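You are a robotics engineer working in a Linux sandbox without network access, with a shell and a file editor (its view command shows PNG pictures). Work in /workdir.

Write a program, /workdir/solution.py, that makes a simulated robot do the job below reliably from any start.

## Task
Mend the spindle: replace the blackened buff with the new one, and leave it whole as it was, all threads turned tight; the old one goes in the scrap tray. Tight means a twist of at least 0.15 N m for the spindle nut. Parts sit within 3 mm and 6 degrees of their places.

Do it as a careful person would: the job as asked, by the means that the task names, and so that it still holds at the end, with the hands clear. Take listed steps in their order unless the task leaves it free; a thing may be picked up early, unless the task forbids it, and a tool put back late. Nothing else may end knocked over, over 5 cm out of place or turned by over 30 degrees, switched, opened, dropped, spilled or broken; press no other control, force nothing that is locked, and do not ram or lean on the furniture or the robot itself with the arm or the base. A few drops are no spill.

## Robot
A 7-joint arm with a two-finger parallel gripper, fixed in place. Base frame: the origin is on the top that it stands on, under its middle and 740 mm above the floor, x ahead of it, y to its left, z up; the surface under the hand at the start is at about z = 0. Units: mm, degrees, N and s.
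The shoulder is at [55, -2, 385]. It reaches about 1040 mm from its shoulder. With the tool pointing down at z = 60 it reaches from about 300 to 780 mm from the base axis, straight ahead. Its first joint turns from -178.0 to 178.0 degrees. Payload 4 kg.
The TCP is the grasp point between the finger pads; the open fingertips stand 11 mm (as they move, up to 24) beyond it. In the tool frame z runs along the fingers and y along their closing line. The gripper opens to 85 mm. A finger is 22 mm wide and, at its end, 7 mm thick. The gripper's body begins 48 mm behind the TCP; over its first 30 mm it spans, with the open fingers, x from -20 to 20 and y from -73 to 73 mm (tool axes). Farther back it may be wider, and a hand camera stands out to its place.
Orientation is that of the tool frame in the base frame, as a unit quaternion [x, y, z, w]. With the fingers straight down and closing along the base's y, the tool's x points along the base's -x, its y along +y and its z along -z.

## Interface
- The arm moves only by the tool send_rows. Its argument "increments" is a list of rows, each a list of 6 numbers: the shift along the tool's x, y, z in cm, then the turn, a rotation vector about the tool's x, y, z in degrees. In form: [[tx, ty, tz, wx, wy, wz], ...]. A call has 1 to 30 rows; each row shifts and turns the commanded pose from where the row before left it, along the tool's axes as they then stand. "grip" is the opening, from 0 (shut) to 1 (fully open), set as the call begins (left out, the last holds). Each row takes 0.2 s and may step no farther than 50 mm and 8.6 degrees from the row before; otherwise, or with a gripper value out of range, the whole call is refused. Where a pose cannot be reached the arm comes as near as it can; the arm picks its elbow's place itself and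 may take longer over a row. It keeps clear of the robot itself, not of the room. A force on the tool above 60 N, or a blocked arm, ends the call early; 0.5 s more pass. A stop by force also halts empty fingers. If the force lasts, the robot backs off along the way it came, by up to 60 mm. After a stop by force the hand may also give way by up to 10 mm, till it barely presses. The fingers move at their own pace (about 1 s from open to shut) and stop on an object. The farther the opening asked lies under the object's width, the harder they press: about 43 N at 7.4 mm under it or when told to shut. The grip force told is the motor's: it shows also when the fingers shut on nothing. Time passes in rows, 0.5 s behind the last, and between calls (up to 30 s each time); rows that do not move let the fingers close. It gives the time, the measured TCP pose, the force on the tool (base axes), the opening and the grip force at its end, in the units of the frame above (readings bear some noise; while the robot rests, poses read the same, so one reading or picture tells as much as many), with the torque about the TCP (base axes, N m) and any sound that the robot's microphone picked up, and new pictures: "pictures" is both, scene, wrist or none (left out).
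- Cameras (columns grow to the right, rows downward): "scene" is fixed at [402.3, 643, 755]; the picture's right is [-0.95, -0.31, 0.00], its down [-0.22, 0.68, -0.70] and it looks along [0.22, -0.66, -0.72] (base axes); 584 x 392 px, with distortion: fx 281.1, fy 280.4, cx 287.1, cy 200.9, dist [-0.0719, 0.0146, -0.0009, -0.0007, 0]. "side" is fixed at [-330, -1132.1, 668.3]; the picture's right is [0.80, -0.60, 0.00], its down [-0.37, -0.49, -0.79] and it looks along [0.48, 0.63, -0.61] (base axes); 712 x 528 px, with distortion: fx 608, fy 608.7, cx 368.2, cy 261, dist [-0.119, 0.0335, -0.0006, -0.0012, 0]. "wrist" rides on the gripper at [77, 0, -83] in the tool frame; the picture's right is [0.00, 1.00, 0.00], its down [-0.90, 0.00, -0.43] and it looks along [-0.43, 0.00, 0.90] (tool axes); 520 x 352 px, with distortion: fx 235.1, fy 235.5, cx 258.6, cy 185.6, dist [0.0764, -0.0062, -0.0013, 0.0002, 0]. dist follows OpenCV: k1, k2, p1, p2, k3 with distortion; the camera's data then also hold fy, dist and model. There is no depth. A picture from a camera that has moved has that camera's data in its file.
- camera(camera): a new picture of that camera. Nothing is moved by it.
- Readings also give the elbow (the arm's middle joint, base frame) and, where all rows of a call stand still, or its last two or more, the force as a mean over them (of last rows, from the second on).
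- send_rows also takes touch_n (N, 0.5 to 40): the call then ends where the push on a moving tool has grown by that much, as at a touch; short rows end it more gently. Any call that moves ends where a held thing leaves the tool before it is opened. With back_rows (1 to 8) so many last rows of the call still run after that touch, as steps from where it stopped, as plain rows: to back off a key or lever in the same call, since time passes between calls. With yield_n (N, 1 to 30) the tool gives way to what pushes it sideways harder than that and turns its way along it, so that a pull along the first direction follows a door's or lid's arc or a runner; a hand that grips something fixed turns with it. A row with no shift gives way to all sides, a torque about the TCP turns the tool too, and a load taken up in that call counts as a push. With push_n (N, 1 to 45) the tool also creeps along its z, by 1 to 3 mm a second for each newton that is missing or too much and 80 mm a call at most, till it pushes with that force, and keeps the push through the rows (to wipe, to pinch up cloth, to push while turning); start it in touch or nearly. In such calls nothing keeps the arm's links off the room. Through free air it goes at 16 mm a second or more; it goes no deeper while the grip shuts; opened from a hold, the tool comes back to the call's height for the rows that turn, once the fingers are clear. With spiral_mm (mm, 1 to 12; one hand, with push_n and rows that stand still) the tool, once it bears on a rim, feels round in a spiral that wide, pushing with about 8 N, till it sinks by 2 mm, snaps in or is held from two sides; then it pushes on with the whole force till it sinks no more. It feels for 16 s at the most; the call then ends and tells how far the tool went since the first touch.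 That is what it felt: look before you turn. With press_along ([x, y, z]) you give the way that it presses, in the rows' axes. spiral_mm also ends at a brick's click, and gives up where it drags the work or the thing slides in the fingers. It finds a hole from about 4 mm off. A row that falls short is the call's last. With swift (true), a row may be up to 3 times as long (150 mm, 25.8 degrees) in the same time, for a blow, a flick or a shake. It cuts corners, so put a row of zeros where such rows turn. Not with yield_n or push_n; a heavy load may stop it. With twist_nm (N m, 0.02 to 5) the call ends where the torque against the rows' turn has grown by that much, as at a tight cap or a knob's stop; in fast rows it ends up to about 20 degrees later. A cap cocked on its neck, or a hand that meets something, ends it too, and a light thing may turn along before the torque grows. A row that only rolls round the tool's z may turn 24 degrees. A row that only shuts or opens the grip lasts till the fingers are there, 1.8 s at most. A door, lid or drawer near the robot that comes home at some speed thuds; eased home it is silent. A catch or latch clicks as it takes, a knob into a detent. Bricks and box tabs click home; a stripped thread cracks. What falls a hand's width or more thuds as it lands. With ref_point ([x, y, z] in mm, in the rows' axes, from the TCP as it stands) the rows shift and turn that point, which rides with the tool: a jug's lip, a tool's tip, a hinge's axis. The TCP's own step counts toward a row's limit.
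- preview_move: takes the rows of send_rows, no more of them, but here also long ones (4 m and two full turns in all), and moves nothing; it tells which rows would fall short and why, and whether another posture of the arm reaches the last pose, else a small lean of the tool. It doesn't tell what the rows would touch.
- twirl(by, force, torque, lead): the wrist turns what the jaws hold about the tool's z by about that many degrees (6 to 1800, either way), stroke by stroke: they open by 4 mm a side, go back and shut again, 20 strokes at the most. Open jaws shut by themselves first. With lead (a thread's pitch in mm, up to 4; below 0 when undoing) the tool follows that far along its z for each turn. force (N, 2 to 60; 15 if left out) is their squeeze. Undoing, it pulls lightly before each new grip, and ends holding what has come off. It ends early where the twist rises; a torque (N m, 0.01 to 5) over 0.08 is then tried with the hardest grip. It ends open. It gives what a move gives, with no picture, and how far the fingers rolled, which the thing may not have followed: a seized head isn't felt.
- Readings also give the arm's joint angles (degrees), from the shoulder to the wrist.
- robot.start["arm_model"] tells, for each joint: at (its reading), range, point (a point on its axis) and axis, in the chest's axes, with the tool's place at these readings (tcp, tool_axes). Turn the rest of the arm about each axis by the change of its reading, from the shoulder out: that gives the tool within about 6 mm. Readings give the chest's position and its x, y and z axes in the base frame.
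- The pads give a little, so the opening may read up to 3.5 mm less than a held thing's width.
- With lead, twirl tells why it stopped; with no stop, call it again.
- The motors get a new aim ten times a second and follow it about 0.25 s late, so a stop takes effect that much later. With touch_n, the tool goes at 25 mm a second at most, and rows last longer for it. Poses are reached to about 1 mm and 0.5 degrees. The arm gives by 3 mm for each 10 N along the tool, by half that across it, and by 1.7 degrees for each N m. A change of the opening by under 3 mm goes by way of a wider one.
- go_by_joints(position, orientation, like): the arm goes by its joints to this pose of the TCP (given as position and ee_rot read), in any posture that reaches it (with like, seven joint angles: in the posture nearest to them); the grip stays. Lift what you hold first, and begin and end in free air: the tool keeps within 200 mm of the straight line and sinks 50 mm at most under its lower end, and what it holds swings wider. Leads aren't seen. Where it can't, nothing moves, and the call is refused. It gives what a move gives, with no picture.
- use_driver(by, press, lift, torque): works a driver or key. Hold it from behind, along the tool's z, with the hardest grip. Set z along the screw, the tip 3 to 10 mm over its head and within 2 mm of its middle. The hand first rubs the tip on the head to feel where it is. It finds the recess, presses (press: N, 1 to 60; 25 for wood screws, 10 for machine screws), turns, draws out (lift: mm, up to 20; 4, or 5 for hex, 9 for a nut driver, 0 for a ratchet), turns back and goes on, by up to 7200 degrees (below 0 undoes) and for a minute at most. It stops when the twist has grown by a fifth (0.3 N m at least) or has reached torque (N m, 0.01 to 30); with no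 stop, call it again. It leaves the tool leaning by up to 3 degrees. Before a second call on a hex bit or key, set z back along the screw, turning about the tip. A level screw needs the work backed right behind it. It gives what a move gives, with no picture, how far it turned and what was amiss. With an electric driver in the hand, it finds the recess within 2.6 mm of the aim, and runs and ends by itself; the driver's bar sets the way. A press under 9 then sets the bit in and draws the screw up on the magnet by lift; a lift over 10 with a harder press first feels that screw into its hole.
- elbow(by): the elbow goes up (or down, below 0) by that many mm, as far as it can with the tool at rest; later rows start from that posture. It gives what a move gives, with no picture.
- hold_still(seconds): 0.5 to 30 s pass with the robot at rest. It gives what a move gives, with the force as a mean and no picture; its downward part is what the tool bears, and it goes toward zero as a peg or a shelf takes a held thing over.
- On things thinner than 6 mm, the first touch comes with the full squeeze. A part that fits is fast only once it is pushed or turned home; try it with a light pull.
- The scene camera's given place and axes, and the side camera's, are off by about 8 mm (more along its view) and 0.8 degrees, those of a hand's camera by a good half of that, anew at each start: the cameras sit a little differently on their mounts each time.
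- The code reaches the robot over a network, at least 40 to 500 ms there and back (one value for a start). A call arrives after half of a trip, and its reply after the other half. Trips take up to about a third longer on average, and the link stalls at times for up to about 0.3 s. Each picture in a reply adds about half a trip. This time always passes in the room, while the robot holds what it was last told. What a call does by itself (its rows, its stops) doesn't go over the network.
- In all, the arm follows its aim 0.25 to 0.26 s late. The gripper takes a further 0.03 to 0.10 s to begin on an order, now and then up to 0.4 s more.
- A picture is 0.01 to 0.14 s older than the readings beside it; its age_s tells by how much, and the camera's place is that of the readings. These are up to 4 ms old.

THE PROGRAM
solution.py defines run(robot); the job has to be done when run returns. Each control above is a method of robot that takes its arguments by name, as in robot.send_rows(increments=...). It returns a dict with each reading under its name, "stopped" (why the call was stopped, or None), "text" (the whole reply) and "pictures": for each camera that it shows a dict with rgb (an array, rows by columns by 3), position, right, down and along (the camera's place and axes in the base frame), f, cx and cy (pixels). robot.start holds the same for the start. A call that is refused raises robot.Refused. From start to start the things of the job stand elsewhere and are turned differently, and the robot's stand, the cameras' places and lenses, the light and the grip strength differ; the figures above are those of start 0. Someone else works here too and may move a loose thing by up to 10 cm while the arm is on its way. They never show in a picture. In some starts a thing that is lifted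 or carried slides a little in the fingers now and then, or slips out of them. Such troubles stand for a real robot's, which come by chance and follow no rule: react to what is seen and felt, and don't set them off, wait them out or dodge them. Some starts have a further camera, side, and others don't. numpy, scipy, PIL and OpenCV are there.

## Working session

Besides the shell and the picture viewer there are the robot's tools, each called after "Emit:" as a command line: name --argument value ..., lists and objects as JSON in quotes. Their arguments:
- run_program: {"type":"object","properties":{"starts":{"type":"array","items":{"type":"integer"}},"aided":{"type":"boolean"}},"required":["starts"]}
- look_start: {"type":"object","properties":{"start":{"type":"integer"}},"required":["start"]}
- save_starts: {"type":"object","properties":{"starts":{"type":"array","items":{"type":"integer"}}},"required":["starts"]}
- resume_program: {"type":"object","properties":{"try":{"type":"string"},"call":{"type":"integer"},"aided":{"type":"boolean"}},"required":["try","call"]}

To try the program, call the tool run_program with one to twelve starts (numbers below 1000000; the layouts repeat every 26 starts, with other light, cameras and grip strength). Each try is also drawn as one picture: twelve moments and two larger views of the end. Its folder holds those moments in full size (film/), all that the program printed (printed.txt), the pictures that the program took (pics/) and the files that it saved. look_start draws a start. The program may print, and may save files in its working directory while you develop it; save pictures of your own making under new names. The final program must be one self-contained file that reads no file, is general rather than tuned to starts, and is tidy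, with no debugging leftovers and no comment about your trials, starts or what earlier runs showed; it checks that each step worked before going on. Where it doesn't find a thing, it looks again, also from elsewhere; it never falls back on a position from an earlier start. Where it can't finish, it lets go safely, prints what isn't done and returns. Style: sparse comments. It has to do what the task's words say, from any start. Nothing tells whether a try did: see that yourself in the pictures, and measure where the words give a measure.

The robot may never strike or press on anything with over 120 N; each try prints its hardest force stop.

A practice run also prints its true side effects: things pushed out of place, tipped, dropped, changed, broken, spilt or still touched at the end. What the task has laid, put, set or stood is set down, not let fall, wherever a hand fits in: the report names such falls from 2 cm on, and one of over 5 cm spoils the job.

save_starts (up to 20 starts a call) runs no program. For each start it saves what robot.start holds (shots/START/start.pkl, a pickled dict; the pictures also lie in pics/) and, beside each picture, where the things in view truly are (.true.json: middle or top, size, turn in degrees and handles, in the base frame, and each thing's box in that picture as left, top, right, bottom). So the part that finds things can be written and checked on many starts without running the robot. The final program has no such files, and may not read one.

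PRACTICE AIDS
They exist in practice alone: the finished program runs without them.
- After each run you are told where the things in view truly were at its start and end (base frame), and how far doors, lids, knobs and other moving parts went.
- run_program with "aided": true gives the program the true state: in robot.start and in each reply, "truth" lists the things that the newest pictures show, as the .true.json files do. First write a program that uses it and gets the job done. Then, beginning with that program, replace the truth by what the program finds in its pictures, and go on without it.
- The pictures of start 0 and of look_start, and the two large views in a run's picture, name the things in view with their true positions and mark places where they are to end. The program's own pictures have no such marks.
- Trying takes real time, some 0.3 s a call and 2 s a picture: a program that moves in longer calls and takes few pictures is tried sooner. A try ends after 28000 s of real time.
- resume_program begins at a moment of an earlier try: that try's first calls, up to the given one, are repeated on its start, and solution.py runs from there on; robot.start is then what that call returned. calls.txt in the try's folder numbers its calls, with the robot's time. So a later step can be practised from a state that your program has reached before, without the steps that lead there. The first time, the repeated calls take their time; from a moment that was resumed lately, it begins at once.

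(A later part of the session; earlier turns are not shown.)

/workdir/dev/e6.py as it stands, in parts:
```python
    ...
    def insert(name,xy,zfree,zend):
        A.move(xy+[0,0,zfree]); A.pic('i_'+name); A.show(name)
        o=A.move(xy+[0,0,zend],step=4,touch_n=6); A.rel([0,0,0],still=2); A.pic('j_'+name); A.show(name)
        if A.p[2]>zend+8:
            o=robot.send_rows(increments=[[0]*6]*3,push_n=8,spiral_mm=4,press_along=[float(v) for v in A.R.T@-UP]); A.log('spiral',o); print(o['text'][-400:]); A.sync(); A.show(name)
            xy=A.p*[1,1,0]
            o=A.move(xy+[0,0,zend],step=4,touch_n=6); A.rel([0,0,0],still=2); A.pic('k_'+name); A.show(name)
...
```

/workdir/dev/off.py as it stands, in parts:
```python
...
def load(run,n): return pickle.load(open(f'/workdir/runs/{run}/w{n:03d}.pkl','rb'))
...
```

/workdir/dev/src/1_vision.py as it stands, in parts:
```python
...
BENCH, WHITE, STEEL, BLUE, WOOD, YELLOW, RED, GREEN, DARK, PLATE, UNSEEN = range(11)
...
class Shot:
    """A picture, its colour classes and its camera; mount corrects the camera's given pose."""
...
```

```bash
cd /workdir && head -c 29000 dev/src/4_job.py
```

```text
SPINDLE_TIP = 155.0
OVER_SPINDLE = 205.0
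CAMERA = np.array([77.0, 0.0, -83.0])
BUFF_TILT = 35.0  # straight from above, the palm would meet the spindle's tip before the fingers reach a buff
ASIDE = 75.0  # a leaning hand heads this far left, with the wrist bent and away from the leaflet
THREAD_START, PITCH = 134.5, 1.25
STROKE, STROKE_FROM = 192.0, -72.0
LEAD = PITCH * STROKE / 360
STROKES = int((THREAD_START - NUT.seat) / LEAD) + 1
TIGHT = 0.28
STACK = (CAP, NUT, FLANGE, COTTON, SPACER)
Grip = namedtuple("Grip", "pose point heading tilt width ready")


def tilt_range(part):
    """How far the hand leans either way over the bench; the flange cannot lie on its side and goes over at once."""
    return (-40.0, 72.0) if part is FLANGE else (-25.0, 58.0)


def righting(part, axis):
    """For a held part's axis in tool axes: the hand's tilt that brings it nearest upright, and the lean left."""
    if abs(axis[1]) > 0.7:
        return 0.0, 90.0
    upright, ends = np.degrees(np.arctan2(axis[0], -axis[2])), tilt_range(part)
    tilt = min((*ends, float(np.clip(upright, *ends))), key=lambda tilt: abs(wrap(upright - tilt)))
    return tilt, abs(wrap(upright - tilt))


class Job:
    def __init__(self, robot):
        self.arm = Arm(robot)
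        self.start_pictures = robot.start["pictures"]
        self.mount, self.bench, self.top = np.zeros(6), None, None
        self.spindle = self.plate_yaw = self.plate_bias = self.tray = self.grasp = self.buff_spot = None
        self.mounted = {part: part.seat for part in (OLD_BUFF, *STACK)}
        self.places = {}
        self.upset = set()

    # Looking

    def shot(self):
        arm = self.arm
        picture = (arm.reply.get("pictures") or {}).get("wrist") or arm.robot.camera(camera="wrist")["pictures"]["wrist"]
        shot = Shot(picture, self.mount, self.bench)
        for side in (-1, 1):
            shot.hide(arm.p + finger_corners(arm.gap, side) @ arm.axes.T)
        return shot

    def look(self, p, heading, tilt=0.0, **options):
        if self.top:
            self.travel(p, heading, tilt, still=2, pictures="wrist", **options)
        else:
            self.arm.go(p, heading, tilt, still=2, pictures="wrist", **options)
        return self.shot()

    def overviews(self, centre):
        heading = bearing(centre)
        yield self.look(flat(centre - 60 * towards(heading), 370), heading, gap=85)
        yield self.look(flat(centre + 20 * towards(heading), 350), heading, 20)

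    def spindle_guesses(self):
        yield from sorted((spot_spindle(Shot(p)) for p in self.start_pictures.values()), key=lambda g: -g[0])
        ahead, height = bearing(self.arm.p), max(self.arm.p[2], 350)
        for swing in (0, -30, 30):
            for turn in (0, 75, -75):
                p = flat(470 * towards(ahead + swing), height)
                yield spot_spindle(self.look(p, ahead + swing + turn, 12))

    def survey(self):
        for score, guess in self.spindle_guesses():
            if score < 0.25:
                continue
            shots = list(self.overviews(guess))
            (score, centre), (other_score, other) = map(spot_spindle, shots)
            if min(score, other_score) < 0.25 or np.linalg.norm(centre - other) > 25:
                continue
            heading = bearing(centre)
            self.arm.go(flat(centre, 260), heading)
            shots += [self.look(flat(centre, OVER_SPINDLE), heading + turn) for turn in (100, 15, -70)]
            score, close = spot_spindle(shots[3])
            if score < 0.25:
                continue
            self.spindle, self.plate_yaw, self.mount, quality = calibrate(shots, close)
            if quality > 0.6:
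                break
        else:
            raise Failed("the spindle was not found")
        self.bench = shots[1].bench
        self.top = Worktop(shots, self.spindle, self.arm.shoulder)
        self.tray = find_tray(shots[1])
        if self.tray is None:
            self.tray = self.search_tray()
        for shot in shots:
            pose = find_upright(shot, BUFF, candidates(shot, BUFF, self.spindle, 480, self.on_worktop))
            if pose:
                self.places[BUFF] = pose.base
                break
        else:
            self.places[BUFF] = self.spindle - 180 * towards(heading)
            self.locate(BUFF)
        self.buff_spot = next(self.spots(BUFF), None)

    def on_worktop(self, p):
        return (self.top.at(self.top.from_tall, p) > -10 and self.top.at(self.top.from_edge, p) > 0
                and apart(p, self.spindle) > 28 and 230 < np.hypot(*p[:2]) < 950)

    def views_round(self, near):
        """Pictures of the bench round the place, then of all the bench."""
        p = flat(near * np.clip(np.hypot(*near[:2]), 420, 660) / np.hypot(*near[:2]), 300)
        for turn in (0, 80, -70):
            yield self.look(p, bearing(near) + turn, 15, gap=85)
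        ahead = bearing(self.spindle)
        for reach in (680, 400):
            for turn in (0, 80, -70):
                yield self.look(flat(reach * towards(ahead), 340), ahead + turn, 15)

    def close_view(self, near, back=0):
        """A picture of the place from as close as the hand has room, with the hand so far back from it."""
        options = []
        for rank, (height, tilt, more) in enumerate(((110, 0, 0), (205, 0, 0), (170, 25, 110), (205, 0, -90))):
            for turn in range(-120, 121, 20):
                heading = bearing(near) + turn
                p, axes = flat(near - (back + more) * towards(heading), height), orientation(heading, tilt)
                if self.room(p, axes, np.vstack([HAND, FINGERS])) > 10:
                    hidden = self.top.clearance(np.linspace(flat(near, 15), p + axes @ CAMERA, 12)[3:]) < 20
                    options.append((20 * rank + 0.1 * abs(turn) + 50 * hidden, turn, p, heading, tilt))
        if not options:
            return None
        return self.look(*min(options, key=lambda option: option[0])[2:], gap=70)

    def cleared(self, shot, part):
        """Masks in the picture what could be mistaken for the part."""
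        plate = shot.covered(square(self.spindle, PLATE_HALF + 4, self.plate_yaw, PLATE_TOP)) & (shot.colour == BLUE)
        if plate.any():
            shot.colour[plate & (shot.light > np.median(shot.light[plate]) - 0.25)] = PLATE
        for radius, low, high in ((20, PLATE_TOP, 40), (28, 40, 52), (14, 52, 66), (8, 66, SPINDLE_TIP)):
            shot.hide(np.vstack([ring(self.spindle, radius, z) for z in (low, high)]))
        known = {**self.places, **{other: flat(self.spindle, z) for other, z in self.mounted.items()}}
        for other, p in known.items():
            if other is not part and set(other.colours) & set(part.colours):
                shot.hide(np.vstack([ring(p, other.radius + 2, p[2] + z) for z in (0, other.height)]))
        if part is CAP:
            shot.hide(np.vstack([square(self.tray.centre, TRAY_HALF + 1, self.tray.yaw, z) for z in (0, TRAY_TOP + 1)]))
        return shot

    def search_tray(self):
        for shot in self.views_round(self.spindle + 180 * towards(bearing(self.spindle))):
            tray = find_tray(shot)
            if tray:
                return tray
        raise Failed("the scrap tray was not found")

    def sightings(self, part):
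        """Where the part was last, then the places where something like it shows."""
        near, seen = self.places[part], []
        yield near
        for shot in self.views_round(near):
            found = candidates(self.cleared(shot, part), part, near, 520, self.on_worktop)
            for match, pose in sorted((resting_poses([shot], part, p)[0] for _, p in found), key=lambda fit: -fit[0]):
                if match > 0.4 and all(apart(pose.base, p) > 25 for p in seen):
                    seen.append(pose.base)
                    yield flat(middle(part, pose))

    def measure(self, part, near):
        """The part's pose if it shows near this place, else None, and the picture."""
        shot = self.close_view(near)
        found = candidates(self.cleared(shot, part), part, near, 130, self.on_worktop) if shot else []
        upright = find_upright(shot, part, found)
        if upright and part not in self.upset and overlap([shot], part, upright.base)(upright) > 0.6:
            return upright, shot
        fits = [(*resting_poses([shot], part, p)[0], p) for _, p in found]
        match, pose, place = max(fits, key=lambda fit: fit[0] - apart(fit[2], near) / 1000, default=(0, None, None))
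        if match < 0.4 or apart(middle(part, pose), near) > 20:
            return (pose if match >= 0.4 else None), shot
        above = self.close_view(near, CAMERA[0])
        shots = [shot, self.cleared(above, part)] if above else [shot]
        return find_tumbled(shots, part, place), shots[-1]

    def locate(self, part):
        for near in self.sightings(part):
            for _ in range(3):
                pose, shot = self.measure(part, near)
                if pose is None:
                    break
                last, near = near, flat(middle(part, pose), body(part, pose)[:, 2].min())
                if apart(near, last) <= 20:
                    self.places[part] = near
                    return pose, shot
        raise Failed(f"the {part.name} was not found")

    # Moving about

    def room(self, p, axes, shape=HAND):
        """How far the hand stays from what stands tall; 0 if the pose is out of reach."""
        return self.top.clearance(p + shape @ axes.T) if self.arm.reaches(p, axes) else 0

    def finger_room(self, part, points):
        """How far the points stay from the low things round a loose part."""
        from_tray = outside_square(points, self.tray.centre, TRAY_HALF, self.tray.yaw)
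        solids = [(outside_square(points, self.spindle, PLATE_HALF, self.plate_yaw), GROUNDS[PLATE]),
                  (apart(points, self.spindle) - BUFF.radius, SPINDLE_TIP),
                  (-4 - from_tray if self.in_tray(self.places[part]) else from_tray, TRAY_TOP),
                  (self.top.at(self.top.from_board, points) - 2, GROUNDS[WOOD] - 4)]
        solids += [(apart(points, p) - other.radius, p[2] + other.height)
                   for other, p in self.places.items() if other is not part]
        return min(np.maximum(beside, points[:, 2] + 3 - top).min() for beside, top in solids)

    def in_tray(self, p):
        return outside_square(p, self.tray.centre, TRAY_HALF, self.tray.yaw) < 0

    def travel(self, p, heading, tilt=0.0, **options):
        """Goes up, across at the lowest height that is clear, and down; if need be, it turns nearer the base."""
        arm, shape = self.arm, np.vstack([HAND, FINGERS])
        here, goal = (arm.aim, *angles(arm.aim_axes)), (p, heading, tilt)

        def at_ease(place, heading, _):
            out = flat(place - arm.shoulder)
            return place + out * (np.clip(np.linalg.norm(out), 420, 620) / np.linalg.norm(out) - 1), heading, 0.0

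        def faults(route):
            way = [pose for leg in zip(route, route[1:]) for pose in arm.poses(*leg, 12)]
            return (10 * sum(self.top.clearance(q + shape @ axes.T) < 9 for q, axes in way)
                    + sum(not arm.reaches(*pose) for pose in way))

        routes = []
        for height in (90.0, OVER_SPINDLE, 260.0, 330.0):
            start, end = ((flat(q, max(q[2], height)), h, t) for q, h, t in (here, goal))
            routes += [(faults(route), route) for route in ([start, end], [start, at_ease(*start), at_ease(*end), end])]
            if min(count for count, _ in routes) == 0:
                break
        start, *across = min(routes, key=lambda route: route[0])[1]
        if start[0][2] > here[0][2] + 3:
            arm.go(start[0])
        for pose in across if across[-1][0][2] > p[2] else across[:-1]:
            arm.go(*pose, gap=options.get("gap"))
        arm.go(*goal, **options)

    def headings(self, p, tilt, best):
        """The headings, with their costs, at which the hand has room over this place."""
        for turn in range(-120, 121, 15):
            heading = bearing(p) + turn
            axes = orientation(heading, tilt)
            room = self.room(flat(p, 2) - 15 * axes[:, 2], axes)
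            if room > 8:
                yield 0.1 * abs(turn - best) + max(30 - room, 0), heading

    def spots(self, part, blocked=()):
        others = [(p, other.radius) for other, p in self.places.items() if other is not part]
        others += [(p, part.radius + 15) for p in blocked]
        if self.buff_spot is not None and part is not BUFF:
            others.append((self.buff_spot, BUFF.radius))
        tilt = self.work_heading(part)[1]
        for spot in self.top.spots(part, others):
            if any(cost < 4 + 8 * (tilt == 0) for cost, _ in self.headings(spot, tilt, ASIDE * (tilt > 0))):
                yield spot

    # Holding

    def close_on(self, part, pose, width):
        arm = self.arm
        arm.set_gap(width - 10)
        if abs(arm.gap - width) > 3.5:
            arm.set_gap(min(width + 14, 85))
            return False
        axis = pose.axis @ arm.axes
        axis = axis * ([1, 0, 1] if abs(axis[1]) < 0.7 else [0, 1, 0])
        axis /= np.linalg.norm(axis)
        self.grasp = Pose((middle(part, pose) - arm.p) @ arm.axes * [1, 0, 1] - part.height / 2 * axis, axis)
        arm.held, arm.width = part, width
        return True

    def let_go(self, room=12):
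        self.arm.held = None
        self.arm.set_gap(self.arm.width + room)

    def holding_at(self, place, heading):
        """The TCP's pose that stands the held part on this place, as near upright as the hand allows."""
        tilt = righting(self.arm.held, self.grasp.axis)[0]
        axes = orientation(heading, tilt)
        points, fingers = body(self.arm.held, self.grasp) @ axes.T, finger_points(self.arm.width) @ axes.T
        return place - flat(points.mean(0), min(points[:, 2].min(), fingers[:, 2].min())), heading, tilt

    def grips(self, part, pose, shot):
        """The ways to grip a loose part, best first; those that can stand it up count for more."""
        clutter = shot.edgy() & ~ndimage.binary_dilation(shot.covered(body(part, pose)), iterations=5)
        options = []
        for turn, tilt in product(range(-160, 161, 5), (0, BUFF_TILT, -12, 20, 50, -25, tilt_range(part)[0])):
            heading = bearing(pose.base) + turn
            axes = orientation(heading, tilt)
            seen_as = min([pose] + [turned_over(part, pose)] * (part not in ONE_WAY),
                          key=lambda way: righting(part, way.axis @ axes)[1])
            askew, width = np.degrees(np.arcsin(abs(pose.axis @ axes[:, 1]))), part.width
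            if part is FLANGE and lean(pose) > 15:
                width = 2 * part.radius
            elif askew > 45:
                askew, width = 90 - askew, part.height
            if askew > 20:
                continue
            ready = lean(pose) == 0 and tilt == self.work_heading(part)[1]
            for shift in (0, 4, -4):
                p = grip_point(part, seen_as, heading, tilt, width) + shift * towards(heading)
                room, fingers = self.room(p, axes), p + finger_points(width + 12) @ axes.T
                finger_room = self.finger_room(part, fingers) if room > 3 else -9
                if finger_room > -1:
                    landing = np.vstack([ring(tip, 3, self.places[part][2] + 3, 6) for tip in fingers])
                    cost = (2 * askew + 0.6 * righting(part, seen_as.axis @ axes)[1] + (not ready) * (14 + 0.15 * abs(tilt))
                            + max(30 - room, 0) + 10 * max(4 - finger_room, 0) + 3 * abs(shift)
                            + 100 * clutter[shot.pixels(landing)].mean() + 0.1 * abs(turn - ASIDE * (tilt > 20)))
                    options.append((cost, Grip(seen_as, p, heading, tilt, width, ready)))
                if finger_room > 4:
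                    break
        return [grip for _, grip in sorted(options, key=lambda option: option[0])]

    def pick(self, part, grip):
        arm, p = self.arm, grip.point
        above = p + max(30, body(part, grip.pose)[:, 2].max() - p[2] + 30) * UP
        self.travel(above + 4 * UP, grip.heading, grip.tilt, gap=grip.width + 12)
        arm.go_exactly(above, grip.heading, grip.tilt)
        if np.linalg.norm(arm.p - above) < 3:
            arm.go(p, step=5, touch_n=4)
            if arm.stopped:
                arm.go_z(arm.p[2] + 1.5)
            if arm.p[2] < p[2] + 7 and self.close_on(part, grip.pose, grip.width):
                del self.places[part]
        arm.go_z(max(90, above[2]), step=20)
        return arm.held is part

    def fetch(self, part):
        """Takes a loose part up ready for the spindle, standing it on a free spot first if need be."""
        missed, unfit = [], []
        for _ in range(10):
            pose, shot = self.locate(part)
            if part is OLD_BUFF and self.in_tray(middle(part, pose)):
                return
            grips = self.grips(part, pose, shot)
            if not grips:
                break
            grip = next((grip for grip in grips if all(
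                abs(wrap(grip.heading - old.heading)) + abs(grip.tilt - old.tilt) > 25 for old in missed)), grips[0])
            self.upset.add(part)
            if not self.pick(part, grip):
                missed.append(grip)
            elif grip.ready:
                return self.upset.remove(part)
            else:
                missed, unfit = [], unfit + [pose.base] * (lean(pose) == 0)
                self.park(part, ASIDE, unfit)
        raise Failed(f"the {part.name} could not be picked up")

    def set_down(self, place, heading, room=12, slack=7):
        """Lowers the held part till it touches and lets go; False if that is more than slack too soon."""
        arm, part = self.arm, self.arm.held
        p, heading, tilt = self.holding_at(place, heading)
        self.travel(p + 30 * UP, heading, tilt)
        arm.go(p - 8 * UP, step=3, touch_n=3)
        if arm.p[2] < p[2] + slack:
            if arm.p[2] > p[2] + 5:
                self.upset.add(part)
            self.let_go(room)
            self.places[part] = place
        arm.go_z(max(90, arm.p[2] + 30))
        return arm.held is None

    def park(self, part, turn=None, blocked=()):
        """Sets the part on a free spot; a second early touch means that it has slid down in the fingers."""
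        arm, tilt = self.arm, righting(part, self.grasp.axis)[0]
        if turn is None:
            turn = wrap(angles(arm.aim_axes)[0] - bearing(arm.aim))
        for slack in (7, 25, 25):
            spot, heading = next(((spot, heading) for limit in (12, 99) for spot in self.spots(part, blocked)
                                  for cost, heading in sorted(self.headings(spot, tilt, turn)) if cost < limit),
                                 (None, None))
            if spot is None:
                break
            if self.set_down(spot, heading, slack=slack):
                return
            blocked = [*blocked, spot]
        raise Failed(f"there is no room to set the {part.name} down")

    def look_at_tray(self):
        for _ in range(3):
            ahead = bearing(self.tray.centre)
            shot = self.look(flat(self.tray.centre - 150 * towards(ahead), 230), ahead + 35, BUFF_TILT)
            tray = find_tray(shot)
            self.tray = tray or self.search_tray()
            if tray:
                return shot
        raise Failed("the scrap tray was not found")

    def scrap(self, part):
        self.look_at_tray()
        ahead = bearing(self.tray.centre)
        for inward, turn in ((0, 35), (0, 25), (10, 25), (20, 25), (20, 10), (0, 60), (0, 90)):
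            place = flat(self.tray.centre - inward * towards(ahead), GROUNDS[RED])
            p, heading, tilt = self.holding_at(place, ahead + turn)
            if self.room(p, orientation(heading, tilt)) > 8 and self.set_down(place, heading, 9, 12):
                break
        else:
            raise Failed("the scrap tray is out of reach")
        if not candidates(self.look_at_tray(), part, self.tray.centre, 70, self.in_tray):
            raise Slipped(part.name)

    # At the spindle

    def work_heading(self, part):
        return (bearing(self.spindle) + ASIDE, BUFF_TILT) if part in (BUFF, OLD_BUFF) else (bearing(self.spindle), 0.0)

    def arrive(self):
        """Goes over the spindle and measures it anew, for its stand is loose."""
        for _ in range(4):
            shot = self.look(flat(self.spindle, OVER_SPINDLE), bearing(self.spindle))
            fit = fit_plate(shot, self.spindle, self.plate_yaw, 0)
            if fit is None and plate_match(shot, self.spindle, self.plate_yaw) < 0.25:
                fit = fit_plate(shot, self.spindle, self.plate_yaw, 104)
            if fit is None:
                break
            centre, self.plate_yaw = fit
            if self.plate_bias is None and np.linalg.norm(centre - self.spindle) < 2:
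                self.plate_bias = centre - self.spindle
            shift = centre - (0 if self.plate_bias is None else self.plate_bias) - self.spindle
            if np.linalg.norm(shift) > 0.8:
                self.spindle = self.top.spindle = self.spindle + shift
            if np.linalg.norm(shift) < 6:
                break
        self.arm.tidy_posture()

    def feel_on_spindle(self, part):
        """The height of the part's underside if it is on the shaft, else None."""
        arm, gap = self.arm, max(part.width - 9, 13)
        heading, tilt = self.work_heading(part)
        arm.go_z(max(arm.aim[2], OVER_SPINDLE), step=20)
        self.arrive()
        p = grip_point(part, Pose(flat(self.spindle, part.seat), UP), heading, tilt, gap)
        on_top = p + (part.height - part.grip + fingertip(part.width)) * UP
        arm.go_exactly(flat(p, OVER_SPINDLE), heading, tilt, gap=gap)
        arm.go(on_top - 7 * UP, step=5, touch_n=4)
        z = part.seat + max(arm.p[2] - on_top[2], 0) if arm.stopped else None
        arm.go_z(OVER_SPINDLE, step=20)
        return z

    def take_off(self, part):
        arm = self.arm
        self.arrive()
        heading, tilt = self.work_heading(part)
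        pose = Pose(flat(self.spindle, self.mounted[part]), UP)
        p = grip_point(part, pose, heading, tilt, part.width)
        arm.go(flat(p, OVER_SPINDLE), heading, tilt, gap=part.width + 16)
        arm.go_exactly(p + 22 * UP, heading, tilt)
        arm.go(p, step=5, touch_n=5)
        if arm.stopped:
            arm.go_z(arm.p[2] + 1)
        if arm.p[2] > p[2] + 6 or not self.close_on(part, pose, part.width):
            raise Slipped(part.name)
        if part is NUT and (pose.base[2] < THREAD_START - 3 or not self.comes_free()):
            self.unscrew()
        del self.mounted[part]
        arm.go_z(OVER_SPINDLE, step=10)

    def rewind(self, turn, z):
        """Opens the fingers and brings them round to this turn, counted counterclockwise from straight ahead."""
        arm, ahead = self.arm, bearing(self.spindle)
        arm.go(flat(self.spindle, z), ahead + turn, gap=NUT.width + 9, first=1, still=1)
        if np.linalg.norm(arm.p - arm.aim) > 1.2:
            arm.go_exactly(flat(self.spindle, z), ahead + turn)

    def comes_free(self):
        """Pulls on the nut, gently enough not to lift the stand."""
        arm = self.arm
        z = arm.aim[2]
        for lift in (1, 2, 3, 4.5, 6, 8):
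            arm.go_z(z + lift, still=3)
            if arm.force[2] < -2.5:
                arm.go_z(z)
                return False
        return True

    def unscrew(self):
        arm = self.arm
        self.let_go(9)
        for stroke in range(2 * STROKES):
            self.rewind(STROKE_FROM, min(NUT.seat + stroke * LEAD, THREAD_START) + NUT.grip)
            # The push of the first stroke keeps the stand from turning along.
            arm.roll(-STROKE, lift=-2.0 * (stroke == 0), rise=LEAD, gap=NUT.width - 8)
            if stroke + 1 >= STROKES and self.comes_free():
                self.grasp, arm.held = Pose(NUT.grip * UP, -UP), NUT
                return
        arm.set_gap(NUT.width + 9)
        raise Failed("the nut does not come off")

    def slide_on(self, part, seat):
        """Lowers the held part over the shaft until its underside is at seat; False if it does not go."""
        arm = self.arm
        for _ in range(2):
            self.arrive()
            p, heading, tilt = self.holding_at(flat(self.spindle, SPINDLE_TIP + 9), self.work_heading(part)[0])
            home = p[2] - (SPINDLE_TIP + 9 - seat)
            if tilt > 10:
                arm.go(flat(p, OVER_SPINDLE), heading, tilt)
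            arm.go_exactly(p, heading, tilt)
            for _ in range(4):
                arm.go_z(home - 4, step=4, touch_n=5)
                if arm.p[2] < home + 4:
                    return True
                z = arm.p[2]
                arm.feel_for_hole(4 if z > p[2] - 14 else 2)
                if arm.p[2] > z - 2:
                    break
            arm.go_z(OVER_SPINDLE, step=10)
        return False

    def put_on(self, part):
        if not self.slide_on(part, THREAD_START if part is NUT else part.seat + 2 * (part is CAP)):
            self.park(part)
            raise Slipped(part.name)
        if part is CAP:
            self.press_cap()
        self.let_go(9)
        self.mounted[part] = part.seat
        if part is NUT:
            self.screw_on()
        self.arm.go_z(OVER_SPINDLE, step=20)

    def screw_on(self):
        arm = self.arm
        for stroke in range(2 * STROKES):
            z = max(THREAD_START - stroke * LEAD, NUT.seat) + NUT.grip
            self.rewind(STROKE_FROM + STROKE, z)
            arm.roll(STROKE, lift=-1.5, rise=-LEAD, gap=NUT.width - 3.5, twist_nm=0.12)
            if arm.stopped:
                self.rewind(STROKE_FROM + STROKE - 60, z)
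                if self.tighten():
                    return self.check_nut()
        raise Failed("the nut does not come tight")

    def tighten(self):
        arm = self.arm
        arm.roll(0, lift=-2.5, gap=0)
        twists = [0.0]
        for _ in range(24):
            arm.roll(4 if twists[-1] < 0.08 else 1.5)
            twists.append(arm.twist)
            if min(twists[-2:]) > TIGHT:
                return True
        return np.median(twists[-5:]) > 0.2

    def check_nut(self):
        """Feels the nut's top with the fingertips, one on each side of the shaft."""
        arm = self.arm
        top, gap = NUT.seat + NUT.height, 15
        arm.set_gap(NUT.width + 9)
        arm.go_z(top + fingertip(gap) + 12, step=10)
        arm.go(flat(self.spindle, top + fingertip(gap) + 9), bearing(self.spindle), gap=gap, still=3)
        arm.go_z(top + fingertip(gap) - 4, step=1.5, touch_n=3)
        error = arm.p[2] - fingertip(gap) - top
        if abs(error) > 2.5:
            raise Failed(f"the nut is tight {error:.1f} mm from its seat")

    def press_cap(self):
        arm = self.arm
        arm.heard = arm.heard.rpartition("pop")[2]
        for _ in range(3):
            if "snap" in arm.heard:
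                return
            arm.go_z(arm.p[2] - 9, step=1.5, touch_n=16, still=2)
            if "snap" not in arm.heard:
                arm.feel_for_hole(2)
        if "snap" not in arm.heard:
            raise Failed("the cap does not click home")

    # The job

    def recover(self, part):
        """Finds out whether a part that left the fingers is on the shaft or must be sought on the bench."""
        arm = self.arm
        arm.held, where = None, flat(arm.p)
        self.mounted.pop(part, None)
        self.upset.add(part)
        arm.go_z(max(arm.aim[2], 90) + 2)
        if part in self.places:
            return
        z = self.feel_on_spindle(part) if apart(where, self.spindle) < 30 else None
        if z is None:
            self.places[part] = where
        else:
            self.mounted[part] = z

    def carry(self, part, deliver):
        for _ in range(6):
            try:
                if part in self.mounted:
                    self.take_off(part)
                else:
                    self.fetch(part)
                return deliver(part) if self.arm.held else None
            except Slipped:
                self.recover(part)
        raise Failed(f"the {part.name} keeps slipping")

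    def steps(self):
        yield "find the spindle, the new buff and the tray", self.survey
        for part in STACK:
            yield f"take the {part.name} off", lambda part=part: self.carry(part, self.park)
        yield "put the blackened buff in the tray", lambda: self.carry(OLD_BUFF, self.scrap)
        for part in (BUFF, *STACK[::-1]):
            yield f"put the {part.name} on", lambda part=part: self.carry(part, self.put_on)

    def withdraw(self):
        arm = self.arm
        try:
            if arm.held:
                self.park(arm.held)
        except Failed:
            arm.go_z(20, step=4, touch_n=3)
            self.let_go()
        except Slipped:
            arm
```

```bash
cd /workdir && tail -c +28800 dev/src/4_job.py; echo ------; cat dev/wrap.py; echo ------; cat dev/off.py; echo -----; cat dev/ed.py; ls; ls dev; ls runs 2>/dev/null | tail -50
```

```text
   try:
            if arm.held:
                self.park(arm.held)
        except Failed:
            arm.go_z(20, step=4, touch_n=3)
            self.let_go()
        except Slipped:
            arm.held = None
        arm.go_z(max(arm.p[2], 300))


def run(robot):
    job = Job(robot)
    steps = list(job.steps())
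    for done, (_, step) in enumerate(steps):
        try:
            step()
        except (Failed, robot.Refused) as trouble:
            print(f"Stopped: {trouble}. Not done: " + "; ".join(name for name, _ in steps[done:]) + ".")
            break
    else:
        print("The spindle is mended and the blackened buff is in the scrap tray.")
    job.withdraw()
------


# ---- development wrapper ----
import pickle as _pk, traceback as _tb, sys as _sys
np.set_printoptions(precision=1, suppress=True, linewidth=200)
_log = None
_N = {'cap':'tip cap','nut':'spindle nut','flange':'clamp flange','cotton wheel':'stitched cotton wheel','spacer':'wheel spacer','new buff':'buff','blackened buff':'blackened buff'}
def L(*a):
    print(*a, file=_log, flush=True)
class _Spy:
    def __init__(s, r):
        s.r = r; s.start = r.start; s.Refused = r.Refused; s.n = 0; s.T = {}; s.rel = None; s.done = set(); s.rng = np.random.default_rng(int(abs(r.start['pictures']['wrist']['rgb'].astype(int).sum())))
    def __getattr__(s, name):
        f = getattr(s.r, name)
        def call(**k):
            o = None; a = _job.arm
            if INJECT and name == 'send_rows' and a.held and 'grip' not in k and not {'push_n', 'twist_nm'} & set(k) and _phase not in s.done and k.get('touch_n') != 3:
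                rows = k['increments']
                for i, row in enumerate(rows):
                    if any(row) and np.abs(row[:3]).max() > 0.25 and s.rng.random() < 0.07:
                        s.done.add(_phase); L('INJECT', a.held.name, i, len(rows))
                        if i: f(increments=rows[:i])
                        f(increments=rows[i:i + 2], grip=min(1, (a.width + 8) / 85))
                        o = dict(f(increments=[[0.0] * 6], grip=(a.width - 10) / 85)); o['stopped'] = 'row 1: the held thing left the tool (injected)'
                        break
            if o is None: o = f(**k)
            s.n += 1
            fr = _sys._getframe(1); who = []
            while fr and len(who) < 9:
                n = fr.f_code.co_name
                if n not in ('send', 'inner', '<lambda>', 'carry', 'run', '_run', '<listcomp>', '<genexpr>') and fr.f_globals is globals(): who.append(n)
                fr = fr.f_back
            opt = {a: (round(b * 85) if a == 'grip' else b) for a, b in k.items() if a not in ('increments', 'pictures', 'press_along')}
            if 'position' in o:
                h, t = angles(Rotation.from_quat(o['ee_rot']).as_matrix())
                L(s.n, o['clock'], '/'.join(who[::-1]), len(k.get('increments', [])), opt or '', np.array(o['position']), f'h{h:.0f} t{t:.0f}', 'F', np.array(o.get('mean force', o['force'])), 'Mz', o['ft_torque'][2], 'g', o['finger_gap'],
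                  'q', np.round(o['joint angles']).astype(int)[[2, 4, 5, 6]], (o['stopped'] or '').partition(': ')[2][:34], o.get('heard', ''), [v for a, v in o.items() if 'out of reach' in a] or '')
            else: L(s.n, name, o.get('text', '')[:200] if name != 'camera' else '')
            a = _job.arm; hn = a.held and _N[a.held.name]
            for t in o.get('truth') or []:
                c = t.get('centre') or t.get('top')
                if t['name'] == 'wheel spacer' and 57 < c[2] < 61 and _job.spindle is not None and np.hypot(*(np.array(c) - _job.spindle)[:2]) < 4 and t.get('tilt') == 0: continue
                old = s.T.get(t['name']); new = (c, t.get('tilt'))
                if t['name'] == hn and 'position' in o:
                    rel = (np.array(c) - o['position']) @ Rotation.from_quat(o['ee_rot']).as_matrix()
                    if s.rel is None or s.rel[0] != hn: s.rel = (hn, rel); L('      HELD', hn, rel, t.get('tilt'))
                    elif np.abs(rel - s.rel[1]).max() > 1.9: L('      SLID', hn, rel, rel - s.rel[1], c, t.get('tilt')); s.rel = (hn, rel)
                    s.T[t['name']] = ([0, 0, -999], 0); continue
                if old is None or np.abs(np.array(old[0]) - new[0]).max() > 1.5 or abs((old[1] or 0) - (new[1] or 0)) > 1:
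                    L('      TRUE' if old is None or old[0][2] == -999 else '      MOVED', t['name'], *new); s.T[t['name']] = new
            if not hn: s.rel = None
            if (o.get('pictures') or {}).get('wrist'):
                d = dict(o['pictures']['wrist']); a = _job.arm
                if 'position' in o: d.update(p=np.array(o['position']), R=Rotation.from_quat(o['ee_rot']).as_matrix(), gap=o['finger_gap'])
                else: d.update(p=a.p, R=a.axes, gap=a.gap)
                d.update(truth={t['name']: t for t in o.get('truth') or []}, mount=_job.mount, bench=_job.bench, held=a.held and a.held.name, grasp=_job.grasp and tuple(_job.grasp), spindle=_job.spindle, who=who, part=_phase and _phase[0], state=dict(plate_yaw=_job.plate_yaw, tray=_job.tray and tuple(_job.tray), places={q.name: v for q, v in _job.places.items()}, mounted={q.name: v for q, v in _job.mounted.items()}))
                _pk.dump(d, open(f'w{s.n:03d}.pkl', 'wb'))
            return o
        return call
def _short(v):
    if isinstance(v, Part): return v.name
    if isinstance(v, (float, np.floating)): return f'{v:.2f}'
    if isinstance(v, np.ndarray): return np.array2string(v, precision=2)
    if isinstance(v, (tuple, list)): return '(' + ' '.join(_short(x) for x in v) + ')'
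    return str(v) if v is None or isinstance(v, (bool, int, str, np.bool_)) else '.'
def _trace(ns, name):
    f = ns[name] if isinstance(ns, dict) else getattr(ns, name)
    def inner(*a, **k):
        r = f(*a, **k); L('    #', name, _short([x for x in a if isinstance(x, Part)]), '->', _short(r)); return r
    ns.__setitem__(name, inner) if isinstance(ns, dict) else setattr(ns, name, inner)
for _n in ('calibrate', 'find_upright', 'find_tumbled', 'find_tray', 'spot_spindle', 'find_fallen', 'fit_plate'):
    if _n in globals(): _trace(globals(), _n)
for _n in ('pick', 'tighten', 'feel_on_spindle', 'set_down', 'slide_on'):
    if hasattr(Job, _n): _trace(Job, _n)
INJECT = False; LAST = 99
_phase = None
_carry = Job.carry
def _c(self, part, deliver):
    global _phase
    _phase = (part.name, deliver.__name__); L('STEP', *_phase)
    try: _carry(self, part, deliver)
    except Failed as e:
        L('FAILED', e)
        if not INJECT or deliver.__name__ == 'put_on': raise
        print('dev: failed', e); self.withdraw()
Job.carry = _c
_steps = Job.steps
def _drill(self, part):
    spy = self.arm.robot; rng = spy.rng; first = [True]
    def dropit(part):
        if not first: return self.park(part)
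        first.clear(); a = self.arm
        h = bearing(self.spindle); d = towards(rng.uniform(0, 360)); r = rng.uniform(10, 110)
        self.travel(flat(self.spindle + (r - 40) * d, OVER_SPINDLE), h, righting(part, self.grasp.axis)[0])
        rows = [[*((20 if rng.random() < .5 else 35) * d @ a.aim_axes / 10), 0, 0, 0]] * 2
        a.send(rows); L('INJECT', part.name, round(r))
        a.held = None; a.send(rows[:1], a.width + 8); a.held = part
        raise Slipped(part.name)
    if part.name in _lost: return
    try: _carry(self, part, dropit)
    except Failed as e:
        L('FAILED', e); print('dev: failed', e); _lost.add(part.name); self.withdraw()
_lost = set()
def _mysteps(self):
    if LAST > 0: return list(_steps(self))[:LAST]
    def one(p):
        global _phase
        _phase = (p.name, 'drill'); L('STEP', *_phase); _drill(self, p)
    return list(_steps(self))[:6] + [('drill', lambda p=p: one(p)) for p in ([FLANGE, FLANGE, FLANGE, CAP] * 2 if LAST == -50 else ([NUT, CAP, SPACER, FLANGE, NUT, CAP, SPACER, COTTON] * 4)[:-LAST])]
Job.steps = _mysteps
_init = Job.__init__
def _i(self, robot):
    global _job
    _job = self; _init(self, robot)
Job.__init__ = _i
_run = run
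def run(robot):
    global _log
    _log = open('log.txt', 'w')
    try: _run(_Spy(robot))
    except Exception:
        L(_tb.format_exc()); print(_tb.format_exc()[-600:])
------
import sys,pickle,glob,time,numpy as np
exec(''.join(open(f).read() for f in sorted(glob.glob('/workdir/dev/src/*.py'))))
np.set_printoptions(precision=2,suppress=True,linewidth=200)
PARTS={p.name:p for p in (CAP,NUT,FLANGE,COTTON,SPACER,OLD_BUFF,BUFF)}
TN={'cap':'tip cap','nut':'spindle nut','flange':'clamp flange','cotton wheel':'stitched cotton wheel','spacer':'wheel spacer','new buff':'buff','blackened buff':'blackened buff'}
def load(run,n): return pickle.load(open(f'/workdir/runs/{run}/w{n:03d}.pkl','rb'))
def mkshot(d,mount=None,bench=None):
    sh=Shot(d,d['mount'] if mount is None else mount,d['bench'] if bench is None else bench)
    for side in (-1,1): sh.hide(d['p']+finger_corners(d['gap'],side)@d['R'].T)
    return sh
class R: start=pickle.load(open('/workdir/shots/0/start.pkl','rb'))
def job(run,n):
    d=load(run,n); j=Job(R); j.mount,j.bench,j.spindle=d['mount'],d['bench'],d['spindle']
    ds=[pickle.load(open(f,'rb')) for f in sorted(glob.glob(f'/workdir/runs/{run}/w*.pkl'))[:20]]
    ds=[x for x in ds if x['bench'] is None][-5:]
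    j.top=Worktop([mkshot(x,d["mount"]) for x in ds],j.spindle,j.arm.shoulder)
    st=d['state']; j.plate_yaw=st['plate_yaw']; j.tray=st['tray'] and Tray(*st['tray'])
    j.places={PARTS[k]:v for k,v in st['places'].items()}; j.mounted={PARTS[k]:v for k,v in st['mounted'].items()}
    return j,d,mkshot(d)
-----
def edit(p):
    global s,path
    path='/workdir/dev/'+p; s=open(path).read()
def save(): open(path,'w').write(s)
def swap(start,end,new):
    global s
    a=s.index(start); b=s.index(end,a) if end else len(s)
    s=s[:a]+new+s[b:]
def rep(a,b):
    global s
    assert a in s,a
    s=s.replace(a,b)
dev
m_scene0.png
m_scene1.png
m_scene2.png
m_side0.png
m_side1.png
m_side2.png
m_wrist0.png
m_wrist1.png
m_wrist2.png
pics
runs
shots
solution.py
start0
summ.py
summ2.py
z.png
build.sh
colstat.py
e1.py
e2.py
e3.py
e4.py
e5.py
e6.py
e7.py
e8.py
ed.py
lg.sh
lg2.py
lib0.py
mont.py
off.py
pairs.py
seg.py
src
t_cal.py
t_cal2.py
t_gen.py
t_grip.py
t_h.py
t_held.py
t_loc.py
t_map.py
t_plate.py
t_q.py
t_rim.py
wrap.py
003_start0
004_start0
005_start0
006_start0
007_start0
008_start0
009_start0
010_start0
010_start1
010_start11
010_start13
010_start14
010_start18
010_start20
010_start21
010_start24
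010_start25
010_start5
010_start8
011_start0
011_start13
011_start24
011_start4
012_start0
012_start13
012_start18
012_start24
012_start4
012_start8
013_start1
013_start14
013_start21
013_start5
014_start17
014_start2
014_start9
015_start103
015_start110
015_start123
015_start140
016_start17
016_start2
016_start7
016_start9
017_start12
017_start22
```

```bash
cd /workdir && ls shots | sort -n | tr '\n' ' '; cat > /tmp/ex.py <<'E'
import sys; sys.path.insert(0,'/workdir/dev')
exec(open('/workdir/dev/off.py').read())
import os
for s in sorted(os.listdir('/workdir/shots'),key=int):
    st=pickle.load(open(f'/workdir/shots/{s}/start.pkl','rb'))
    out=[]
    for k,p in st['pictures'].items():
        sh=Shot(p); rgb=p['rgb']
        b=rgb[sh.colour==BENCH]
        out.append(f"{k} bench {np.median(b,0).astype(int)} sat {(rgb.min(-1)>245).mean():.3f}")
    print(s,' | '.join(out))
E
python3 /tmp/ex.py
```

```text
0 1 2 3 4 5 6 7 8 9 10 11 12 13 14 15 16 17 18 19 20 21 22 23 24 25 0 scene bench [ 90 103  99] sat 0.003 | wrist bench [ 99 110 104] sat 0.019 | side bench [107 121 114] sat 0.012
1 scene bench [ 84 104 105] sat 0.000 | wrist bench [109 135 134] sat 0.008 | side bench [ 92 113 113] sat 0.016
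2 scene bench [102 116 112] sat 0.001 | wrist bench [80 94 91] sat 0.000 | side bench [75 83 78] sat 0.000
3 scene bench [ 86 100  97] sat 0.000 | wrist bench [114 132 123] sat 0.000 | side bench [106 120 114] sat 0.022
4 scene bench [75 75 76] sat 0.000 | wrist bench [79 92 91] sat 0.000 | side bench [ 94 109 108] sat 0.005
5 scene bench [81 86 75] sat 0.000 | wrist bench [68 79 72] sat 0.000 | side bench [101 115 106] sat 0.003
6 scene bench [80 89 82] sat 0.001 | wrist bench [81 95 92] sat 0.000 | side bench [ 97 109 101] sat 0.000
7 scene bench [ 88 102 103] sat 0.000 | wrist bench [68 79 79] sat 0.000 | side bench [78 93 93] sat 0.000
8 scene bench [80 96 95] sat 0.000 | wrist bench [ 87 102 105] sat 0.000 | side bench [ 98 112 112] sat 0.004
9 scene bench [80 94 97] sat 0.000 | wrist bench [ 99 118 120] sat 0.002 | side bench [75 88 86] sat 0.000
10 scene bench [83 96 87] sat 0.000 | wrist bench [ 97 111 104] sat 0.000 | side bench [101 113 105] sat 0.000
11 scene bench [ 92 107 106] sat 0.000 | wrist bench [113 128 125] sat 0.022 | side bench [101 114 110] sat 0.031
12 scene bench [112 122 111] sat 0.002 | wrist bench [129 142 130] sat 0.019 | side bench [122 135 124] sat 0.068
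13 scene bench [ 99 107 100] sat 0.000 | wrist bench [ 90 100  93] sat 0.000 | side bench [90 98 91] sat 0.000
14 scene bench [97 93 88] sat 0.004 | wrist bench [75 85 80] sat 0.000 | side bench [86 93 85] sat 0.000
15 scene bench [ 91 101  90] sat 0.000 | wrist bench [ 98 106  95] sat 0.000 | side bench [92 99 89] sat 0.000
16 scene bench [86 98 95] sat 0.000 | wrist bench [ 89 101  95] sat 0.000 | side bench [103 113 104] sat 0.000
17 scene bench [86 99 92] sat 0.000 | wrist bench [ 96 109 101] sat 0.000 | side bench [86 99 93] sat 0.000
18 scene bench [ 98 118 117] sat 0.010 | wrist bench [83 93 89] sat 0.000 | side bench [ 97 114 112] sat 0.020
19 scene bench [86 98 92] sat 0.000 | wrist bench [84 96 89] sat 0.000 | side bench [ 89 103  96] sat 0.000
20 scene bench [87 96 89] sat 0.000 | wrist bench [71 83 80] sat 0.000 | side bench [83 97 92] sat 0.002
21 scene bench [ 94 112 109] sat 0.000 | wrist bench [ 90 101  95] sat 0.001 | side bench [104 123 122] sat 0.017
22 scene bench [65 79 76] sat 0.000 | wrist bench [75 86 82] sat 0.000 | side bench [87 99 94] sat 0.000
23 scene bench [68 77 72] sat 0.000 | wrist bench [ 88 101  94] sat 0.000 | side bench [78 92 89] sat 0.000
24 scene bench [86 96 91] sat 0.001 | wrist bench [ 95 111 108] sat 0.000 | side bench [ 96 112 109] sat 0.009
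25 scene bench [73 86 83] sat 0.000 | wrist bench [107 120 115] sat 0.084 | side bench [72 82 81] sat 0.000
```

```bash
cd /workdir && cat > /tmp/m.py <<'E'
exec(open('/workdir/dev/off.py').read())
import os
ims=[]
for r in sorted(os.listdir('/workdir/runs')):
    fs=sorted(glob.glob(f'/workdir/runs/{r}/w*.pkl'))
    if len(fs)<3: continue
    d=pickle.load(open(fs[0],'rb'))
    sh=Shot(d); b=d['rgb'][sh.colour==BENCH]
    print(r,np.median(b,0).astype(int), f"{(d['rgb'].min(-1)>245).mean():.3f}", sh.bench)
E
python3 /tmp/m.py
```

```text
011_start0 [83 92 87] 0.000 [-0.1  -0.06]
011_start13 [ 95 106  98] 0.000 [-0.1  -0.07]
011_start24 [ 95 111 108] 0.002 [-0.15 -0.03]
011_start4 [ 91 107 106] 0.000 [-0.15 -0.  ]
012_start0 [83 92 87] 0.000 [-0.1  -0.06]
012_start13 [ 95 106  98] 0.000 [-0.1  -0.07]
012_start18 [ 98 111 106] 0.000 [-0.12 -0.04]
012_start24 [ 95 111 108] 0.002 [-0.15 -0.03]
012_start4 [ 92 107 106] 0.000 [-0.15 -0.  ]
012_start8 [101 118 121] 0.012 [-0.15  0.03]
013_start1 [ 81 100 100] 0.000 [-0.2 -0. ]
013_start14 [85 96 91] 0.000 [-0.12 -0.05]
013_start21 [108 122 115] 0.037 [-0.12 -0.06]
013_start5 [ 94 108  99] 0.000 [-0.13 -0.08]
014_start17 [ 90 101  94] 0.000 [-0.12 -0.07]
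014_start2 [ 88 102  99] 0.000 [-0.15 -0.03]
014_start9 [ 87 104 105] 0.000 [-0.17  0.02]
016_start17 [ 90 101  94] 0.000 [-0.12 -0.07]
016_start2 [ 88 102  99] 0.000 [-0.15 -0.03]
016_start7 [79 92 92] 0.000 [-0.14  0.01]
016_start9 [ 87 103 105] 0.000 [-0.17  0.02]
017_start12 [112 124 113] 0.041 [-0.09 -0.08]
017_start22 [85 97 93] 0.000 [-0.13 -0.04]
```

Emit:
save_starts --starts '[200,201,202,203,204,205,206,207,208,209,210,211,212,213,214,215,216,217,218,219]'

```text
shots/200: start.pkl, pics/000_scene.true.json, pics/000_wrist.true.json, pics/000_side.true.json
shots/201: start.pkl, pics/000_scene.true.json, pics/000_wrist.true.json, pics/000_side.true.json
shots/202: start.pkl, pics/000_scene.true.json, pics/000_wrist.true.json, pics/000_side.true.json
shots/203: start.pkl, pics/000_scene.true.json, pics/000_wrist.true.json, pics/000_side.true.json
shots/204: start.pkl, pics/000_scene.true.json, pics/000_wrist.true.json, pics/000_side.true.json
shots/205: start.pkl, pics/000_scene.true.json, pics/000_wrist.true.json, pics/000_side.true.json
shots/206: start.pkl, pics/000_scene.true.json, pics/000_wrist.true.json, pics/000_side.true.json
shots/207: start.pkl, pics/000_scene.true.json, pics/000_wrist.true.json, pics/000_side.true.json
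shots/208: start.pkl, pics/000_scene.true.json, pics/000_wrist.true.json, pics/000_side.true.json
shots/209: start.pkl, pics/000_scene.true.json, pics/000_wrist.true.json, pics/000_side.true.json
shots/210: start.pkl, pics/000_scene.true.json, pics/000_wrist.true.json, pics/000_side.true.json
shots/211: start.pkl, pics/000_scene.true.json, pics/000_wrist.true.json, pics/000_side.true.json
shots/212: start.pkl, pics/000_scene.true.json, pics/000_wrist.true.json, pics/000_side.true.json
shots/213: start.pkl, pics/000_scene.true.json, pics/000_wrist.true.json, pics/000_side.true.json
shots/214: start.pkl, pics/000_scene.true.json, pics/000_wrist.true.json, pics/000_side.true.json
shots/215: start.pkl, pics/000_scene.true.json, pics/000_wrist.true.json, pics/000_side.true.json
shots/216: start.pkl, pics/000_scene.true.json, pics/000_wrist.true.json, pics/000_side.true.json
shots/217: start.pkl, pics/000_scene.true.json, pics/000_wrist.true.json, pics/000_side.true.json
shots/218: start.pkl, pics/000_scene.true.json, pics/000_wrist.true.json, pics/000_side.true.json
shots/219: start.pkl, pics/000_scene.true.json, pics/000_wrist.true.json, pics/000_side.true.json
```

Emit:
save_starts --starts '[220,221,222,223,224,225,226,227,228,229,230,231,232,233,234,235,236,237,238,239]'

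```text
shots/220: start.pkl, pics/000_scene.true.json, pics/000_wrist.true.json, pics/000_side.true.json
shots/221: start.pkl, pics/000_scene.true.json, pics/000_wrist.true.json, pics/000_side.true.json
shots/222: start.pkl, pics/000_scene.true.json, pics/000_wrist.true.json, pics/000_side.true.json
shots/223: start.pkl, pics/000_scene.true.json, pics/000_wrist.true.json, pics/000_side.true.json
shots/224: start.pkl, pics/000_scene.true.json, pics/000_wrist.true.json, pics/000_side.true.json
shots/225: start.pkl, pics/000_scene.true.json, pics/000_wrist.true.json, pics/000_side.true.json
shots/226: start.pkl, pics/000_scene.true.json, pics/000_wrist.true.json, pics/000_side.true.json
shots/227: start.pkl, pics/000_scene.true.json, pics/000_wrist.true.json, pics/000_side.true.json
shots/228: start.pkl, pics/000_scene.true.json, pics/000_wrist.true.json, pics/000_side.true.json
shots/229: start.pkl, pics/000_scene.true.json, pics/000_wrist.true.json, pics/000_side.true.json
shots/230: start.pkl, pics/000_scene.true.json, pics/000_wrist.true.json, pics/000_side.true.json
shots/231: start.pkl, pics/000_scene.true.json, pics/000_wrist.true.json, pics/000_side.true.json
shots/232: start.pkl, pics/000_scene.true.json, pics/000_wrist.true.json, pics/000_side.true.json
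shots/233: start.pkl, pics/000_scene.true.json, pics/000_wrist.true.json, pics/000_side.true.json
shots/234: start.pkl, pics/000_scene.true.json, pics/000_wrist.true.json, pics/000_side.true.json
shots/235: start.pkl, pics/000_scene.true.json, pics/000_wrist.true.json, pics/000_side.true.json
shots/236: start.pkl, pics/000_scene.true.json, pics/000_wrist.true.json, pics/000_side.true.json
shots/237: start.pkl, pics/000_scene.true.json, pics/000_wrist.true.json, pics/000_side.true.json
shots/238: start.pkl, pics/000_scene.true.json, pics/000_wrist.true.json, pics/000_side.true.json
shots/239: start.pkl, pics/000_scene.true.json, pics/000_wrist.true.json, pics/000_side.true.json
```

Emit:
save_starts --starts '[240,241,242,243,244,245,246,247,248,249,250,251,252,253,254,255,256,257,258,259]'

```text
shots/240: start.pkl, pics/000_scene.true.json, pics/000_wrist.true.json, pics/000_side.true.json
shots/241: start.pkl, pics/000_scene.true.json, pics/000_wrist.true.json, pics/000_side.true.json
shots/242: start.pkl, pics/000_scene.true.json, pics/000_wrist.true.json, pics/000_side.true.json
shots/243: start.pkl, pics/000_scene.true.json, pics/000_wrist.true.json, pics/000_side.true.json
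shots/244: start.pkl, pics/000_scene.true.json, pics/000_wrist.true.json, pics/000_side.true.json
shots/245: start.pkl, pics/000_scene.true.json, pics/000_wrist.true.json, pics/000_side.true.json
shots/246: start.pkl, pics/000_scene.true.json, pics/000_wrist.true.json, pics/000_side.true.json
shots/247: start.pkl, pics/000_scene.true.json, pics/000_wrist.true.json, pics/000_side.true.json
shots/248: start.pkl, pics/000_scene.true.json, pics/000_wrist.true.json, pics/000_side.true.json
shots/249: start.pkl, pics/000_scene.true.json, pics/000_wrist.true.json, pics/000_side.true.json
shots/250: start.pkl, pics/000_scene.true.json, pics/000_wrist.true.json, pics/000_side.true.json
shots/251: start.pkl, pics/000_scene.true.json, pics/000_wrist.true.json, pics/000_side.true.json
shots/252: start.pkl, pics/000_scene.true.json, pics/000_wrist.true.json, pics/000_side.true.json
shots/253: start.pkl, pics/000_scene.true.json, pics/000_wrist.true.json, pics/000_side.true.json
shots/254: start.pkl, pics/000_scene.true.json, pics/000_wrist.true.json, pics/000_side.true.json
shots/255: start.pkl, pics/000_scene.true.json, pics/000_wrist.true.json, pics/000_side.true.json
shots/256: start.pkl, pics/000_scene.true.json, pics/000_wrist.true.json, pics/000_side.true.json
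shots/257: start.pkl, pics/000_scene.true.json, pics/000_wrist.true.json, pics/000_side.true.json
shots/258: start.pkl, pics/000_scene.true.json, pics/000_wrist.true.json, pics/000_side.true.json
shots/259: start.pkl, pics/000_scene.true.json, pics/000_wrist.true.json, pics/000_side.true.json
```

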